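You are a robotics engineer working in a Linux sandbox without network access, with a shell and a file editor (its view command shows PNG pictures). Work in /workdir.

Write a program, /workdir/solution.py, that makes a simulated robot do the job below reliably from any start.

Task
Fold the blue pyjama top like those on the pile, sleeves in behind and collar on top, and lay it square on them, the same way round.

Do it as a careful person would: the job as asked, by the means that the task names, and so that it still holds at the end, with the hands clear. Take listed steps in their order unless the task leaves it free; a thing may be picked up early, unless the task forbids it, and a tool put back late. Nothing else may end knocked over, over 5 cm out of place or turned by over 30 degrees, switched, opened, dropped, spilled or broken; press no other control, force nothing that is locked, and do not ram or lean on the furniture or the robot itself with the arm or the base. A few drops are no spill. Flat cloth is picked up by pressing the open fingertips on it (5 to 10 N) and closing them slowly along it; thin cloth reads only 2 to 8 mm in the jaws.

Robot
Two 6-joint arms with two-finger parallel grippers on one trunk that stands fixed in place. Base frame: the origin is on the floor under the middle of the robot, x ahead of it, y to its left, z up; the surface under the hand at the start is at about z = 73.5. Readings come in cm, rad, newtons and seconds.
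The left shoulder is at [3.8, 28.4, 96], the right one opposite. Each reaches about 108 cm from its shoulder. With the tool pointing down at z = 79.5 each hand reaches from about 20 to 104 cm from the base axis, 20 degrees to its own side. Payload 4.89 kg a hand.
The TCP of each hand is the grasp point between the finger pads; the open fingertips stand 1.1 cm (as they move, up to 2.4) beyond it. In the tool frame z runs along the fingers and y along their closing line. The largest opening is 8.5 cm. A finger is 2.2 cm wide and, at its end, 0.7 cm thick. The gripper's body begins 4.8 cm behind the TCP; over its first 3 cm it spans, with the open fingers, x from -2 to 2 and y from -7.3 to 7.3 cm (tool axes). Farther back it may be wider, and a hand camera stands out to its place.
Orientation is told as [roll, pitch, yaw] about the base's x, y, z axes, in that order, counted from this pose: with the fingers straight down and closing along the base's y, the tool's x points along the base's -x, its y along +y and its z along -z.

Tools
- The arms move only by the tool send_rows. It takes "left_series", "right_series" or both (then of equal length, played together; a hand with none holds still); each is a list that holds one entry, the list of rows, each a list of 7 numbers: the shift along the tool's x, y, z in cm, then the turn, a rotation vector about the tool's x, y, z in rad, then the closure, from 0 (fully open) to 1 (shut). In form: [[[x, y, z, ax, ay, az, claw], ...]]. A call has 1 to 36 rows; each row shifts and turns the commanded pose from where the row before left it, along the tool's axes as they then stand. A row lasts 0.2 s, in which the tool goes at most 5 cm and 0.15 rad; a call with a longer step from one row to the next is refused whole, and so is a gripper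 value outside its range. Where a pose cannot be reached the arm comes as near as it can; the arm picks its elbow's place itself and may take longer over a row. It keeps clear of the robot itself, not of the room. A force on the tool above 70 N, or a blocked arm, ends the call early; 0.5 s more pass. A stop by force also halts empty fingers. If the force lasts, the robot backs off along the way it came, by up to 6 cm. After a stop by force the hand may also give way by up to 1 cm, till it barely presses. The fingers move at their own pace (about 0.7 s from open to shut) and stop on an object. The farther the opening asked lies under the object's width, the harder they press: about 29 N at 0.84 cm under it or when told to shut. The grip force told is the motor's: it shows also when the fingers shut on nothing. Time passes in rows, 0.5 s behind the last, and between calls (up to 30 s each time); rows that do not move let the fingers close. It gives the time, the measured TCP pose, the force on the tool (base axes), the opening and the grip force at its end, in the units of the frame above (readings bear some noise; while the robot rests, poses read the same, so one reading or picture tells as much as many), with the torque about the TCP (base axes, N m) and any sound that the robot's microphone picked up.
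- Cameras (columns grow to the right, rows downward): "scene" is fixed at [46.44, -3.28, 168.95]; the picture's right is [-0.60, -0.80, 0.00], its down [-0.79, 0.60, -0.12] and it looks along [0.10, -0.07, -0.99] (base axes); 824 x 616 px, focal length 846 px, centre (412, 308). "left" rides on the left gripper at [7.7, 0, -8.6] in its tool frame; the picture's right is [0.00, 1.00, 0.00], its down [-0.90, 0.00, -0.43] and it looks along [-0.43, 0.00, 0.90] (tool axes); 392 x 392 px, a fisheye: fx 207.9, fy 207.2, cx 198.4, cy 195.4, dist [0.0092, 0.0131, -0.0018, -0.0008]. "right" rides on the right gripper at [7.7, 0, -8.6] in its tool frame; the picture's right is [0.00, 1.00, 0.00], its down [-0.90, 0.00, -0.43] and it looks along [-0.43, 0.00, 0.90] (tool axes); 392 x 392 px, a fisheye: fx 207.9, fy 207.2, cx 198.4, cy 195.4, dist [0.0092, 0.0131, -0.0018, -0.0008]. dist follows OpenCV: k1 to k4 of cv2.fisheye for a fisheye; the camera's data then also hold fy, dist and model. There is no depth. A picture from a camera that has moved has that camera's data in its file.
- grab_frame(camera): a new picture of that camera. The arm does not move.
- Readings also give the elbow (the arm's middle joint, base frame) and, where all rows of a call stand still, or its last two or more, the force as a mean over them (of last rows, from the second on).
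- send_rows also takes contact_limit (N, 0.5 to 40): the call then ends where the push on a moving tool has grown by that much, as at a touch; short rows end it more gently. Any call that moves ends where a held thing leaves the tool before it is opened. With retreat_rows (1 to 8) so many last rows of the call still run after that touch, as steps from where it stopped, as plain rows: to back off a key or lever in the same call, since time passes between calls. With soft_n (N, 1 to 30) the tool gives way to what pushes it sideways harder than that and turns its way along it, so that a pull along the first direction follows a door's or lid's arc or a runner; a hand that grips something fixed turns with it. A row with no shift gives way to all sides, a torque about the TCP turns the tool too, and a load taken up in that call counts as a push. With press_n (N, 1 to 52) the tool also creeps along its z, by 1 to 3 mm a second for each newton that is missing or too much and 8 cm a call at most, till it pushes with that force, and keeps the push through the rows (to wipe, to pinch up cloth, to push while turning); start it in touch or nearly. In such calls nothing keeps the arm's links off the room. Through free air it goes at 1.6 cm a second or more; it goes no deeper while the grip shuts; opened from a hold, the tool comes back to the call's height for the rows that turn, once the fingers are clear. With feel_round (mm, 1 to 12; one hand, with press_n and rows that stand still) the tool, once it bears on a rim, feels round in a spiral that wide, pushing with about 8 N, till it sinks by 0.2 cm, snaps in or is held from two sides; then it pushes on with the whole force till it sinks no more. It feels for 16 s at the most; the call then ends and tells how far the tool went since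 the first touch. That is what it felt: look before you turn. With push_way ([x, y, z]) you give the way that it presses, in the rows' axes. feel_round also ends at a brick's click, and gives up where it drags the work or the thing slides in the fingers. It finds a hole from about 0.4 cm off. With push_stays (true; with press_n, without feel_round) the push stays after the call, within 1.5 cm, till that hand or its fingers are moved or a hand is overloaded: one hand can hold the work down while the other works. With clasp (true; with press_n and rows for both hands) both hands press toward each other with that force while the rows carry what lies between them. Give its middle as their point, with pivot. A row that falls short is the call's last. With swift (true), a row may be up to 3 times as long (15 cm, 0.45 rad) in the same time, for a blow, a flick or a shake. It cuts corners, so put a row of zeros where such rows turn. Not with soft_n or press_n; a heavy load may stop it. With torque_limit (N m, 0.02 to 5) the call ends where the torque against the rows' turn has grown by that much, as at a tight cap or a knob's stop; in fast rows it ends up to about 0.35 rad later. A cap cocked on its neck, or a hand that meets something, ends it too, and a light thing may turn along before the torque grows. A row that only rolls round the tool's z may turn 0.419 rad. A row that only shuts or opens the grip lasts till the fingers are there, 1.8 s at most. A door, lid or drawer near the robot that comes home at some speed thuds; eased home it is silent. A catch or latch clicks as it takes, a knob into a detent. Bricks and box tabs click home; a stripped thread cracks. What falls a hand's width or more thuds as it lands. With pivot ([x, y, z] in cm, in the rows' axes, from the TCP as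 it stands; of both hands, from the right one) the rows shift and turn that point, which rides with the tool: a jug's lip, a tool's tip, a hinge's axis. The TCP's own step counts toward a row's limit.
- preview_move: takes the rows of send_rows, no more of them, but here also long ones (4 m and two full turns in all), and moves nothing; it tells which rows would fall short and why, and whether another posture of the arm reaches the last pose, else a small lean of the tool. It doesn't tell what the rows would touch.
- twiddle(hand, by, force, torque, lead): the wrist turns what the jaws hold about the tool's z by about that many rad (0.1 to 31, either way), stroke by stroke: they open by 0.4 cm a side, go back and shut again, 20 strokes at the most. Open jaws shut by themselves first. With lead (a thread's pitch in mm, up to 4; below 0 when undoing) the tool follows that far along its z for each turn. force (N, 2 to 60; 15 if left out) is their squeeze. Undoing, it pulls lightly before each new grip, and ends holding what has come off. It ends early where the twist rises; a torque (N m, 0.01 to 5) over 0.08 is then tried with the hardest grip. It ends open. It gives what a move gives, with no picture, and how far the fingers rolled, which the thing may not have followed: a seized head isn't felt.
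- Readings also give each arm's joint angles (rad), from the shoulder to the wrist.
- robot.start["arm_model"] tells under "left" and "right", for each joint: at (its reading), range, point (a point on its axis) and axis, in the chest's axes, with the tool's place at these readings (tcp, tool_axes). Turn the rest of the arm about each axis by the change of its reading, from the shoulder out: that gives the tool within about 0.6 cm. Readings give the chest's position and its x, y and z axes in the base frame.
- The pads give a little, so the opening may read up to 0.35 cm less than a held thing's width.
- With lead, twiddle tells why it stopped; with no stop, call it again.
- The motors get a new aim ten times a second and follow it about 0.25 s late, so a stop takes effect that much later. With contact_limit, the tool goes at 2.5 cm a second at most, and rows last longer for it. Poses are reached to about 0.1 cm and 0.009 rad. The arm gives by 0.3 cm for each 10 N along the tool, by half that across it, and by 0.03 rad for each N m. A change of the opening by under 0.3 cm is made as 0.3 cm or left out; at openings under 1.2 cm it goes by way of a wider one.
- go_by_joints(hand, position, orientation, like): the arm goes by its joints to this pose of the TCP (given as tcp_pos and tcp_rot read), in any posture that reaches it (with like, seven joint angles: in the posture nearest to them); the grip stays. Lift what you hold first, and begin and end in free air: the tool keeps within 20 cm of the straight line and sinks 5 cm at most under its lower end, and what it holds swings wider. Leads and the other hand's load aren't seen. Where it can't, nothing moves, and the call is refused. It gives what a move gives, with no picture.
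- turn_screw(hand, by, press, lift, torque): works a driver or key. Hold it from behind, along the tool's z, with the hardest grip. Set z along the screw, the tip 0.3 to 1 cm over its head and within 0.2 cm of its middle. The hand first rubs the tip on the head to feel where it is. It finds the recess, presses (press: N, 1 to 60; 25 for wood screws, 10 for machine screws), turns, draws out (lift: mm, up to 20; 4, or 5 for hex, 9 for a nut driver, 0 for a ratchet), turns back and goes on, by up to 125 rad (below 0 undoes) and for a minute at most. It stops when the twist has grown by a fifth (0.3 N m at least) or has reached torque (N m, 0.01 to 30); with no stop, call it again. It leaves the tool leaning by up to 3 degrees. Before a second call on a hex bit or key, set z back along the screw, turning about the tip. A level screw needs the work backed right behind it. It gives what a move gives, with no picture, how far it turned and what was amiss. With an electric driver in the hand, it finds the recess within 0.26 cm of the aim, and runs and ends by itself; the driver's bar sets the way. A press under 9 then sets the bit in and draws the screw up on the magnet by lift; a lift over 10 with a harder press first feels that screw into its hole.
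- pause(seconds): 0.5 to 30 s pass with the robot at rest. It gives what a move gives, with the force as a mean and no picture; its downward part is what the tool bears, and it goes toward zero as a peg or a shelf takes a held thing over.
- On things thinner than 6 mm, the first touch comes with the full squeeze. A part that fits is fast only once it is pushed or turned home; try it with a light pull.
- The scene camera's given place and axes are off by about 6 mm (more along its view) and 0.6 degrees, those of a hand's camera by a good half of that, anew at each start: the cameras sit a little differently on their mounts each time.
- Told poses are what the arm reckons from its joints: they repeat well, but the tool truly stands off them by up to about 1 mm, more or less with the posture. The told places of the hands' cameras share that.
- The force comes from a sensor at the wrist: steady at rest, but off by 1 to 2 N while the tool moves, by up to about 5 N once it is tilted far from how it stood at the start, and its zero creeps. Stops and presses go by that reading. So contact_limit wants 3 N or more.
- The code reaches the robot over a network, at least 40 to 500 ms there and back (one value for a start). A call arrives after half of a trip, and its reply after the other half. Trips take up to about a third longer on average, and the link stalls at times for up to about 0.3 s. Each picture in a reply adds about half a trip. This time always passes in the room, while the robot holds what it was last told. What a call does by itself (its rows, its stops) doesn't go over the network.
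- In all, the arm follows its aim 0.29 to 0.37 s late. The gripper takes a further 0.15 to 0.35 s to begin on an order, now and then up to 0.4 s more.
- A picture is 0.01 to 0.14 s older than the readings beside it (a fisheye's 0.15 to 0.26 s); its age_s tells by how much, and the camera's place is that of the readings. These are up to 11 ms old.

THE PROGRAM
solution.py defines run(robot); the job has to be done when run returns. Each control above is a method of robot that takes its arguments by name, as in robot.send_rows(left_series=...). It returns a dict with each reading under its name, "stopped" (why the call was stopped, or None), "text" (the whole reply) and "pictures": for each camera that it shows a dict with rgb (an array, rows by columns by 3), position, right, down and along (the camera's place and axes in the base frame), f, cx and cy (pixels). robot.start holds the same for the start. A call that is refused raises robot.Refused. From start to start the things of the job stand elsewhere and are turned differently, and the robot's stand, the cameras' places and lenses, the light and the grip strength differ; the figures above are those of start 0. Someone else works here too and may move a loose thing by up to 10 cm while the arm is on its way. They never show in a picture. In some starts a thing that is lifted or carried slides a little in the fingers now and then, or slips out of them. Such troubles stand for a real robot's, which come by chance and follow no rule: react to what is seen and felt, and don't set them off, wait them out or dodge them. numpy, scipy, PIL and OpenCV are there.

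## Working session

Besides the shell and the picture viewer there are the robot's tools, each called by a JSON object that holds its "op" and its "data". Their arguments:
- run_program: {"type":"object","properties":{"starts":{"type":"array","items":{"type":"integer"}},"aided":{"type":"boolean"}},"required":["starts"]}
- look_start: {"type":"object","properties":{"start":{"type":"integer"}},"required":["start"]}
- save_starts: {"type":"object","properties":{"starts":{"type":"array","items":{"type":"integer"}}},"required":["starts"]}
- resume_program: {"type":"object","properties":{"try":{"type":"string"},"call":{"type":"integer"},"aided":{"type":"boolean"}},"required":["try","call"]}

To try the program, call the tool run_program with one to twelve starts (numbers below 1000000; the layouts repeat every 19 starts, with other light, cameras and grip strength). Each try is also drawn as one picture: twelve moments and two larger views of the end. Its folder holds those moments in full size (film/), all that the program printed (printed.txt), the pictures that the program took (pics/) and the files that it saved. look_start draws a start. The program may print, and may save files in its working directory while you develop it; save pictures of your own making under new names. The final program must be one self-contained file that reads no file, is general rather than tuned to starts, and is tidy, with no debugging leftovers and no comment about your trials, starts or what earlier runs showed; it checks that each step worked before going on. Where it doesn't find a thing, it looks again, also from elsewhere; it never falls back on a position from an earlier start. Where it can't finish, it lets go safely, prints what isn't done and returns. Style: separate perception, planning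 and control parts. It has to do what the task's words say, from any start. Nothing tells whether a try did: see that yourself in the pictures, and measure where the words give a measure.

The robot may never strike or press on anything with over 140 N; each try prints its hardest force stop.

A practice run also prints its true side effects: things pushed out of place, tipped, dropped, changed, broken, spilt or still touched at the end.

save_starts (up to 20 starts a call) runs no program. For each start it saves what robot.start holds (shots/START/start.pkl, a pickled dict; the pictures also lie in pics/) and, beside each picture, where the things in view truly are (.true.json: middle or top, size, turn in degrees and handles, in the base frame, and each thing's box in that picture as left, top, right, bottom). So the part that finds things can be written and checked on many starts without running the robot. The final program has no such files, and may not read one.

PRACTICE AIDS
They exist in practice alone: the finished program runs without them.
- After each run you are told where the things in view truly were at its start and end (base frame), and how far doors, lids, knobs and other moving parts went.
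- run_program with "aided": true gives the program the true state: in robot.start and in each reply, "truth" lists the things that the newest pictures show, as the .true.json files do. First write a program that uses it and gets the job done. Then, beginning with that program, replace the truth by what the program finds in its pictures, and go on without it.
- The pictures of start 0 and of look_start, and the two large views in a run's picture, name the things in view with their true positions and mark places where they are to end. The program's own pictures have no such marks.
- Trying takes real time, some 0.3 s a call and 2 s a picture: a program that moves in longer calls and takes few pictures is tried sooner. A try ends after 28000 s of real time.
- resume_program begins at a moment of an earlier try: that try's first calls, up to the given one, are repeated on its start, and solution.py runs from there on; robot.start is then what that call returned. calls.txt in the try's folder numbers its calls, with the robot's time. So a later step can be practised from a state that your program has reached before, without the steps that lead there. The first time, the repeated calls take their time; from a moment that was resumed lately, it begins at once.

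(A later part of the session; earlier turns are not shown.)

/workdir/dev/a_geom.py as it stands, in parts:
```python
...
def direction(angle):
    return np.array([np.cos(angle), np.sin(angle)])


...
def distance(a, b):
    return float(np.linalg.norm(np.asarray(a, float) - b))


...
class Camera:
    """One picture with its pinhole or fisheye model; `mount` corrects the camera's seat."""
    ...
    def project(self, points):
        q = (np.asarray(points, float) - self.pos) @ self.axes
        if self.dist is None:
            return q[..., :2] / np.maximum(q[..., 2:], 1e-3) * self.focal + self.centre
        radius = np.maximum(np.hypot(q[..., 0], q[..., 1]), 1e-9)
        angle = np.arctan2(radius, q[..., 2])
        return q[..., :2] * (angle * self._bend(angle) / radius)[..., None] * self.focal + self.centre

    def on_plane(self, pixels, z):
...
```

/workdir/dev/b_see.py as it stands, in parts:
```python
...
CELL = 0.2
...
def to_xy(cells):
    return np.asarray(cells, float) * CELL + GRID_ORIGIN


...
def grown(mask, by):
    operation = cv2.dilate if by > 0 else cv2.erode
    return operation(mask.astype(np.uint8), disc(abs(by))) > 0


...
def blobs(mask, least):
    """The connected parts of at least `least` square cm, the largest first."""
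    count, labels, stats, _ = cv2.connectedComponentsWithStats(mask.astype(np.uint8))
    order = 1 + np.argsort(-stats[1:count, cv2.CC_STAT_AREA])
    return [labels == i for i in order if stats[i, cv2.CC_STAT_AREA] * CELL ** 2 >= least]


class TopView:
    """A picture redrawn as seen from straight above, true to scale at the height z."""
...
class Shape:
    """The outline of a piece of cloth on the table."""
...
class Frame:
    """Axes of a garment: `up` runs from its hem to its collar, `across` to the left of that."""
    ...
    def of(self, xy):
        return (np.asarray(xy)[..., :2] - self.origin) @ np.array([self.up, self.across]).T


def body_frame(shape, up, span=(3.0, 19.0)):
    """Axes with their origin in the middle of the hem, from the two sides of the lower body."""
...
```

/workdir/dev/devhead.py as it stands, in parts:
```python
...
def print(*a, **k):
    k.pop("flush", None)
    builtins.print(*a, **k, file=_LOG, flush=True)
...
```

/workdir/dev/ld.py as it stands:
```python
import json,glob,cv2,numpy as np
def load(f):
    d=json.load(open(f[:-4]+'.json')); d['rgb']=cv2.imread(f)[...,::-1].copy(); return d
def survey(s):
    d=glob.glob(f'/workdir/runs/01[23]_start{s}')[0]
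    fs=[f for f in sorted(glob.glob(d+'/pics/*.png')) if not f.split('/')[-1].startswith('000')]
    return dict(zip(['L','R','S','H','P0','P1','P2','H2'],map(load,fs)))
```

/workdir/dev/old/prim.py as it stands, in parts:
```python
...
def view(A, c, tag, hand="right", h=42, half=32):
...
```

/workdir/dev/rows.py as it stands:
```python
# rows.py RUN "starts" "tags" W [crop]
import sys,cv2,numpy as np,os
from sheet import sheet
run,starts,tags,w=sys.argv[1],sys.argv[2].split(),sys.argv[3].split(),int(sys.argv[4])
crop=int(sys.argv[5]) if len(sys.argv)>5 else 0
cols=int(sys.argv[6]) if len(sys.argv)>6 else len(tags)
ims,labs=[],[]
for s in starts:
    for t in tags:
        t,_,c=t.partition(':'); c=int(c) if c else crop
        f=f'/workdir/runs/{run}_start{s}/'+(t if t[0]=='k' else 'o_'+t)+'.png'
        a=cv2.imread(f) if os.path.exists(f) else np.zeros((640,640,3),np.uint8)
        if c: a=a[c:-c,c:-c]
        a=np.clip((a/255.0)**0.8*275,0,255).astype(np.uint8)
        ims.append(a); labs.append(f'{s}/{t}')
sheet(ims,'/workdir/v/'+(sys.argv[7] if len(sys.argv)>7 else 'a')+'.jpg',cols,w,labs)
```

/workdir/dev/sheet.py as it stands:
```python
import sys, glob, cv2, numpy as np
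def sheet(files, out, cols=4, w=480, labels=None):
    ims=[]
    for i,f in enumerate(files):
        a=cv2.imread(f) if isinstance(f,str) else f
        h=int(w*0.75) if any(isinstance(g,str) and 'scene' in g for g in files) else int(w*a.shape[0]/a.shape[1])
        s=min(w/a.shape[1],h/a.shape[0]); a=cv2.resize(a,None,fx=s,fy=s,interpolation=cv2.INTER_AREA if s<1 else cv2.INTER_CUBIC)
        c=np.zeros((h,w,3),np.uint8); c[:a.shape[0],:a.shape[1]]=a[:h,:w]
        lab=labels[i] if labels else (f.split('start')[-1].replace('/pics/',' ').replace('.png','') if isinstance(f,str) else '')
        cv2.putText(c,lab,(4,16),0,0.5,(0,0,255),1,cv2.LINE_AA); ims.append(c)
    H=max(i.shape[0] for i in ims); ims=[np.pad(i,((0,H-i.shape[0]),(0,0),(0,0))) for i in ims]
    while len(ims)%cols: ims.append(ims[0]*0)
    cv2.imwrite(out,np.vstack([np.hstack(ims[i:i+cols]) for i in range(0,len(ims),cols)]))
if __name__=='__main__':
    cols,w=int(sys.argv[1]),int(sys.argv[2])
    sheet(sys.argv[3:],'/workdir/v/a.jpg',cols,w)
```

View /workdir/v/a.jpg

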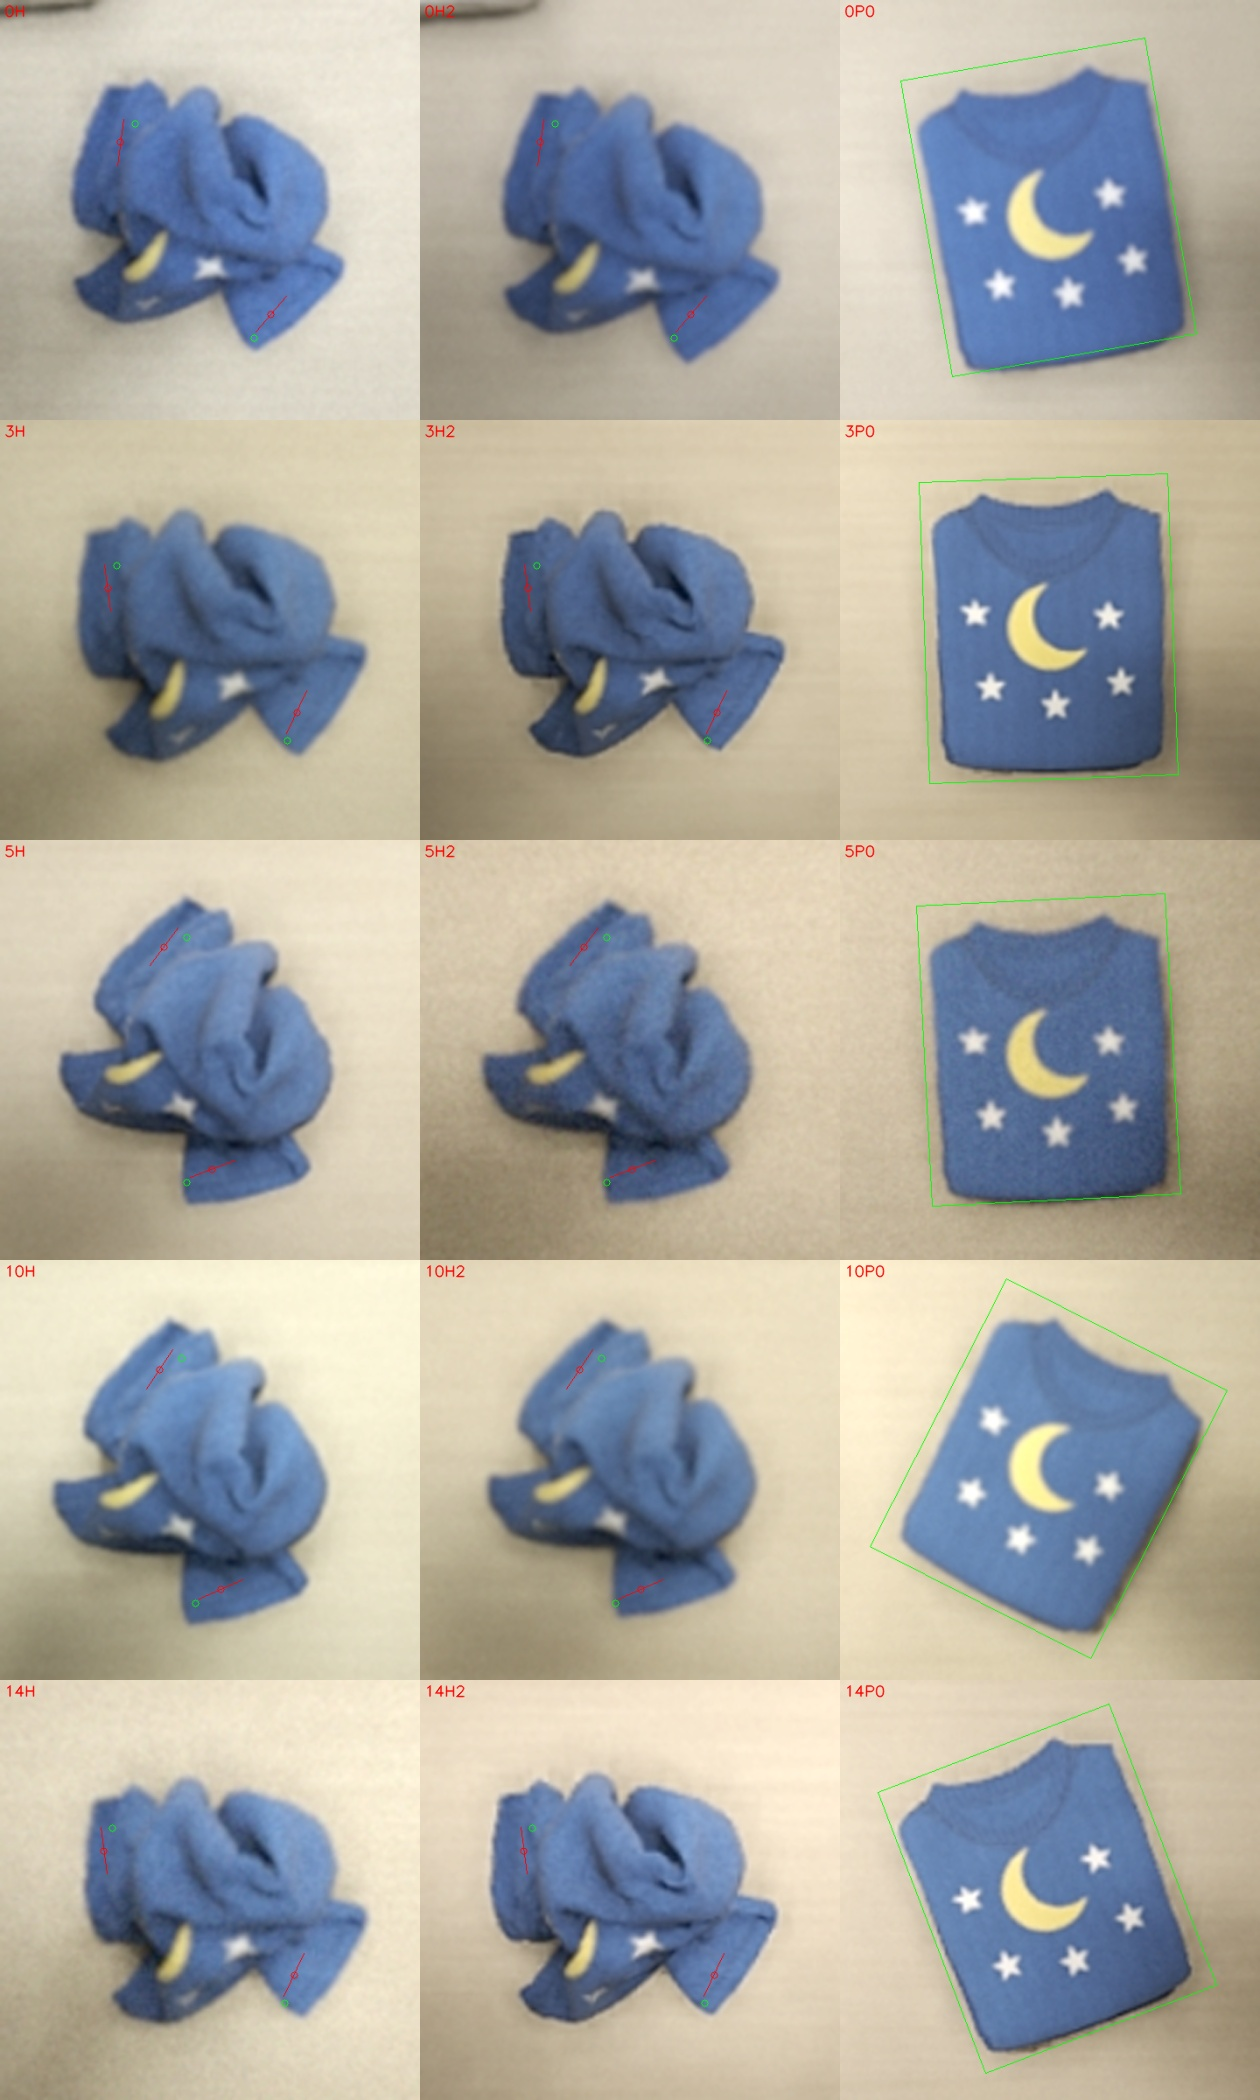

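```bash
cd /workdir/dev; cat > p3.py <<'E'
exec(open('a_geom.py').read()); exec(open('b_see.py').read())
from ld import *
import pickle
def marks(view, shape):
    inner = grown(shape.mask, -0.6)
    level = np.median(view.light[inner])
    bright = inner & ~view.blue & (view.light > 1.15*level)
    found = blobs(bright, 0.5)
    return np.array([to_xy(np.argwhere(b).mean(0)) for b in found]), np.array([b.sum()*CELL**2 for b in found])
for s in (0,1,2,3,4,5,6,8,9,10,11,12,13,14,16):
    sv=survey(s); d=pickle.load(open(glob.glob(f'/workdir/runs/01[23]_start{s}')[0]+'/survey.pkl','rb'))
    p=max([x for x in d['P0']['truth'] if 'folded' in x['name']],key=lambda x:x['centre'][2])
    P=Frame(p['centre'],direction(np.radians(p['yaw']+90)))
    px=[];first=None
    for k in ('P0','P1','P2'):
        c=Camera(sv[k]); v=TopView(c,77.5); sh=min((Shape(b) for b in blobs(v.cloth,100)),key=lambda b:distance(b.centre,P.origin))
        m,a=marks(v,sh)
        if first is None: first=m
        m=m[[np.argmin(np.linalg.norm(m-f,axis=1)) for f in first]]
        px.append(c.project(np.c_[m,np.full(len(m),77.5)]))
    def res(x):
        pts=np.array([Camera(sv[k],x[:6]).on_plane(q,x[6])[:,:2] for k,q in zip(('P0','P1','P2'),px)])
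        return np.r_[((pts-pts.mean(0))/0.05).ravel(),x[:3]/0.25,x[3:6]/0.005]
    x0=np.r_[np.zeros(6),77.5]; r=optimize.least_squares(res,x0,x_scale=[1,1,1,.02,.02,.02,1]); x=r.x
    v=TopView(Camera(sv['P0'],x[:6]),x[6]-0.5); sh=min((Shape(b) for b in blobs(v.cloth,100)),key=lambda b:distance(b.centre,P.origin))
    loc=P.of(sh.points); np.set_printoptions(precision=2,suppress=True,linewidth=200)
    m=Camera(sv['P0'],x[:6]).on_plane(px[0],x[6])
    print(s,len(first),'rms %.2f->%.2f'%(np.std(res(x0)[:-6])*.05,np.std(r.fun[:-6])*.05),x[:3],np.degrees(x[3:6]),'z %.2f'%x[6],loc.min(0),loc.max(0),'moon',P.of(m[0]),'stars',P.of(m[1:]).mean(0))
print(P.of(m),a)
E
python3 p3.py
```

```text
0 6 rms 0.44->0.03 [0.28 0.33 0.16] [-0.26  0.21  0.01] z 77.69 [-11.35  -8.85] [10.51  9.22] moon [-0.67  1.29] stars [-2.68  0.19]
1 6 rms 0.12->0.03 [-0.1  -0.1  -0.05] [ 0.12 -0.08 -0.15] z 76.81 [-11.13  -8.71] [10.5   9.16] moon [-0.54  1.3 ] stars [-2.56  0.21]
2 6 rms 0.32->0.03 [0.3  0.08 0.04] [-0.02  0.17  0.02] z 76.98 [-11.34  -8.72] [10.35  9.12] moon [-0.7   1.22] stars [-2.74  0.14]
3 6 rms 0.13->0.03 [ 0.11 -0.11 -0.05] [0.2  0.06 0.12] z 76.27 [-11.27  -8.91] [10.58  8.99] moon [-0.54  1.24] stars [-2.61  0.13]
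4 6 rms 0.22->0.03 [0.23 0.02 0.01] [0.04 0.13 0.06] z 77.42 [-11.13  -8.84] [10.49  8.92] moon [-0.53  1.09] stars [-2.59  0.03]
5 6 rms 0.19->0.03 [0.05 0.1  0.05] [-0.    0.02  0.07] z 76.84 [-11.38  -8.97] [10.28  8.85] moon [-0.69  1.08] stars [-2.75  0.03]
6 6 rms 0.17->0.03 [0.02 0.13 0.07] [-0.04 -0.01  0.07] z 77.21 [-11.02  -8.89] [10.48  8.84] moon [-0.54  1.17] stars [-2.56  0.13]
8 6 rms 0.11->0.03 [-0.02 -0.16 -0.08] [ 0.22  0.03 -0.06] z 76.73 [-11.46  -9.04] [10.55  9.08] moon [-0.7   1.21] stars [-2.73  0.13]
9 6 rms 0.14->0.03 [0.06 0.05 0.02] [0.03 0.08 0.01] z 76.90 [-11.23  -8.91] [10.49  8.9 ] moon [-0.63  1.08] stars [-2.63  0.01]
10 6 rms 0.22->0.03 [ 0.2  -0.09 -0.05] [ 0.11  0.2  -0.08] z 76.37 [-11.18  -8.93] [10.41  8.91] moon [-0.61  1.17] stars [-2.63  0.1 ]
11 6 rms 0.39->0.03 [-0.28  0.12  0.06] [-0.05 -0.26 -0.19] z 76.73 [-11.27  -8.98] [10.53  9.01] moon [-0.64  1.19] stars [-2.63  0.1 ]
12 6 rms 0.23->0.03 [-0.14  0.1   0.05] [ 0.01 -0.1   0.02] z 76.78 [-11.51  -8.93] [10.36  8.92] moon [-0.82  1.13] stars [-2.84  0.07]
13 6 rms 0.24->0.03 [-0.08  0.23  0.11] [-0.1  -0.03 -0.14] z 77.45 [-11.21  -8.83] [10.46  9.2 ] moon [-0.59  1.3 ] stars [-2.6   0.21]
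14 6 rms 0.16->0.03 [-0.11 -0.04 -0.02] [ 0.05 -0.14 -0.09] z 76.71 [-11.24  -9.01] [10.65  9.  ] moon [-0.51  1.17] stars [-2.59  0.07]
16 6 rms 0.11->0.03 [-0.06 -0.06 -0.03] [ 0.13  0.02 -0.15] z 76.31 [-11.28  -8.93] [10.45  9.07] moon [-0.62  1.23] stars [-2.68  0.13]
[[-0.62  1.23]
 [-6.15 -0.23]
 [ 0.75 -4.51]
 [-4.66  4.83]
 [-4.47 -5.38]
 [ 1.15  5.93]] [19.16  3.04  2.88  2.88  2.64  2.56]
```

```bash
cd /workdir/dev; for s in 70 16; do sed -n 3,14p /workdir/runs/011_start$s/log.txt | cut -c1-210; done; cat > p4.py <<'E'
exec(open('a_geom.py').read()); exec(open('b_see.py').read())
from ld import *
import pickle
np.set_printoptions(precision=1,suppress=True,linewidth=200)
for s in (70,32,9):
    v=TopView(Camera(pickle.load(open(f'/workdir/runs/011_start{s}/cam_2.pkl','rb'))))
    sh=max((Shape(b) for b in blobs(v.cloth,100)),key=lambda b:b.area)
    fr,w=body_frame(sh,(-1,0))
    poly=cv2.approxPolyDP(fr.of(sh.outline).astype(np.float32)[:,None],0.45,True)[:,0]
    print(s,w,sh.area,poly.round(1).tolist())
E
python3 p4.py; python3 rows.py 011 "70 32 9 16" "1:40 2:40" 330 0 4
```

```text
  mv t=5.5 w=13 n=15  | l [55.62  3.14 76.29 -1.57 -0.    0.3 ] g3.6 F[-0.9, -0.3, 0.4] | r [ 44.19 -10.66  76.12   1.    -0.     0.  ] g3.64 F[0.0, -0.1, 1.0] 
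  mv t=7.0 w=32 n=3 {'press_n': 7.0} | l [55.63  3.17 76.19 -1.57 -0.    0.3 ] g3.6 F[-0.7, 0.8, 6.3] | r [ 44.21 -10.68  75.99   1.    -0.    -0.  ] g3.67 F[-1.2, -0.2, 8.0] 
  mv t=10.0 w=87 n=2 {'press_n': 7.0} | l [55.65  3.08 76.3  -1.57 -0.01  0.3 ] g0.4 F[-0.1, 0.4, 7.1] | r [ 44.29 -10.68  76.11   1.    -0.     0.  ] g0.4 F[-0.2, 1.0, 5.0] 
  mv t=13.7 w=158 n=13  | l [ 72.18   0.47 111.43  -1.57   0.01   0.  ] g0.4 F[-0.7, 0.1, -0.8] | r [ 72.02 -34.46 111.67   1.57   0.     0.  ] g0.4 F[0.0, 0.0, -0.3] 
  mv t=14.9 w=172 n=1  | l [ 72.24   1.8  111.36  -1.57   0.01   0.  ] g0.4 F[0.1, -0.5, -0.8] | r [ 72.01 -35.77 111.62   1.57   0.     0.  ] g0.4 F[0.3, 0.8, -0.2] 
  mv t=16.1 w=184 n=1  | l [ 72.25   3.   111.35  -1.57   0.01   0.  ] g0.4 F[0.1, -2.0, -0.7] | r [ 72.01 -37.01 111.59   1.57   0.     0.  ] g0.4 F[0.1, 2.2, -0.2] 
  mv t=17.3 w=197 n=1  | l [ 72.29   3.67 111.45  -1.57   0.01   0.  ] g0.4 F[0.6, -3.8, -1.0] | r [ 71.99 -37.69 111.62   1.57   0.    -0.  ] g0.4 F[-0.3, 3.6, -0.3] 
STRETCH 6.5 3.697899940512526
  mv t=21.1 w=259 n=14  | l [36.99  4.03 76.83 -1.57  0.   -0.  ] g0.4 F[0.5, -3.7, 2.4] | r [ 37.04 -37.73  76.67   1.57   0.     0.  ] g0.4 F[0.5, 3.5, 0.7] 
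  mv t=23.1 w=294 n=2  | l [36.34  4.11 76.7  -1.57 -0.   -0.01] g1.8 F[0.4, 0.0, 0.7] | r [ 36.42 -37.85  76.62   1.57   0.     0.  ] g1.8 F[0.7, -0.1, -0.1] 
  mv t=24.7 w=309 n=2  | l [34.94  4.07 80.28 -1.57  0.    0.01] g1.8 F[-0.1, 0.8, 0.0] | r [ 34.92 -37.75  80.27   1.57   0.25   0.  ] g1.8 F[0.9, 0.0, -0.5] 
  mv t=28.9 w=315 n=16  | l [ 37.99  39.87 113.59   0.     0.     0.  ] g8.51 F[0.4, -0.1, -0.6] | r [ 54.1  -16.95 113.4   -0.     0.     0.  ] g8.48 F[-0.3, -0.3, -0.4] 
  mv t=3.3 w=12 n=11  | l [62.07 -8.27 76.34  0.95  0.18  0.25] g3.65 F[-0.7, 0.1, 0.8] | r [ 44.82 -12.89  76.11   0.38   0.    -0.  ] g3.68 F[-0.2, -0.2, 0.9] 
  mv t=4.6 w=32 n=3 {'press_n': 7.0} | l [62.02 -8.29 76.22  0.95  0.17  0.24] g3.65 F[0.0, 1.6, 6.3] | r [ 44.85 -12.9   76.01   0.38  -0.    -0.  ] g3.68 F[-1.2, -0.7, 8.0] 
  mv t=10.5 w=148 n=2 {'press_n': 7.0} | l [62.08 -8.34 76.34  0.95  0.17  0.25] g0.67 F[-0.9, 0.0, 7.9] | r [ 44.86 -12.84  76.14   0.38  -0.01   0.  ] g0.38 F[-0.3, -0.6, 7.1] 
  mv t=13.8 w=205 n=13  | l [ 72.02  -6.52 111.49   1.57  -0.25  -0.  ] g0.38 F[-0.3, 0.5, -1.1] | r [ 72.19 -41.56 111.43   1.57   0.01   0.  ] g0.38 F[-0.3, 0.3, -0.6] 
  mv t=14.6 w=219 n=1  | l [ 72.07  -5.21 111.44   1.57  -0.25  -0.  ] g0.38 F[0.2, -1.1, -0.7] | r [ 72.17 -42.81 111.46   1.57   0.     0.  ] g0.38 F[-0.2, 0.7, -0.3] 
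  mv t=15.5 w=232 n=1  | l [ 72.04  -4.   111.46   1.57  -0.25   0.  ] g0.38 F[-0.3, -2.2, -1.0] | r [ 72.21 -44.1  111.48   1.57   0.01  -0.  ] g0.38 F[0.1, 2.7, -0.3] 
STRETCH 5.2 2.449000858237876
  mv t=19.0 w=285 n=14  | l [36.95 -3.93 76.96  1.57 -0.01  0.  ] g0.38 F[1.1, -1.6, 3.6] | r [ 36.93 -44.07  76.74   1.57  -0.    -0.  ] g0.38 F[0.2, 2.4, 0.2] 
  mv t=20.7 w=304 n=2  | l [36.28 -3.85 76.79  1.57  0.    0.  ] g1.79 F[0.9, -0.4, 1.6] | r [ 36.37 -44.18  76.71   1.57  -0.    -0.  ] g1.79 F[0.1, -0.1, 0.0] 
  mv t=21.9 w=314 n=2  | l [34.89 -3.88 80.19  1.57 -0.    0.  ] g1.79 F[-0.2, 0.4, -0.4] | r [ 34.83 -44.03  80.24   1.57   0.18  -0.18] g1.79 F[-0.2, -0.3, 0.2] 
  mv t=25.8 w=324 n=16  | l [ 37.85  39.98 113.45   0.01  -0.    -0.  ] g8.48 F[-0.2, -0.4, -0.1] | r [ 53.95 -23.92 113.43   0.     0.     0.  ] g8.51 F[0.3, -0.3, -0.3] 
VIEW 1 area 951 [{'own_corners': [[64.4, -34.9, 73.7], [63.3, -4.7, 74.3], [37.3, -4.4, 74.6], [35.8, -42.4, 73.7]], 'neck': [41.4, -19.8, 73.7], 'top_z': 77.7, 'lies_open': 0.68, 'corners': [[35.1, -43.8, 74.0
70 31.224082905145544 1427.6800000000003 [[33.099998474121094, 24.399999618530273], [29.899999618530273, 23.299999237060547], [25.0, 19.799999237060547], [25.100000381469727, 16.0], [-0.10000000149011612, 15.0], [-0.20000000298023224, -14.399999618530273], [0.6000000238418579, -15.399999618530273], [25.0, -15.800000190734863], [24.700000762939453, -20.100000381469727], [28.799999237060547, -21.0], [31.200000762939453, -22.5], [35.900001525878906, -19.200000762939453], [38.0, -15.5], [41.0, -7.5], [42.79999923706055, -5.199999809265137], [42.099998474121094, -1.0], [43.0, 5.199999809265137], [41.5, 6.900000095367432], [37.5, 16.5]]
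32 31.21640255041067 1378.0400000000002 [[32.0, 24.0], [30.0, 23.399999618530273], [24.799999237060547, 19.700000762939453], [24.700000762939453, 15.899999618530273], [-0.10000000149011612, 15.199999809265137], [0.4000000059604645, -11.399999618530273], [-0.20000000298023224, -14.199999809265137], [0.4000000059604645, -15.0], [7.5, -15.600000381469727], [25.100000381469727, -15.699999809265137], [26.100000381469727, -18.899999618530273], [29.399999618530273, -20.799999237060547], [32.5, -20.399999618530273], [35.29999923706055, -17.899999618530273], [37.599998474121094, -14.699999809265137], [40.70000076293945, -7.199999809265137], [42.70000076293945, -5.199999809265137], [41.79999923706055, -2.5999999046325684], [41.79999923706055, 1.2000000476837158], [42.5, 5.199999809265137], [41.29999923706055, 6.400000095367432], [36.099998474121094, 17.5], [33.79999923706055, 20.0]]
9 31.43786072989524 1393.3200000000002 [[33.29999923706055, 22.0], [30.200000762939453, 23.299999237060547], [28.899999618530273, 21.700000762939453], [25.299999237060547, 20.299999237060547], [25.299999237060547, 16.5], [24.100000381469727, 15.899999618530273], [0.10000000149011612, 15.0], [0.0, -4.599999904632568], [1.2000000476837158, -15.399999618530273], [23.700000762939453, -15.800000190734863], [24.700000762939453, -16.299999237060547], [25.0, -18.100000381469727], [30.100000381469727, -22.299999237060547], [35.0, -18.299999237060547], [37.79999923706055, -14.399999618530273], [40.599998474121094, -7.900000095367432], [42.70000076293945, -5.0], [41.79999923706055, 3.5], [42.5, 5.400000095367432], [37.5, 16.200000762939453]]
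```

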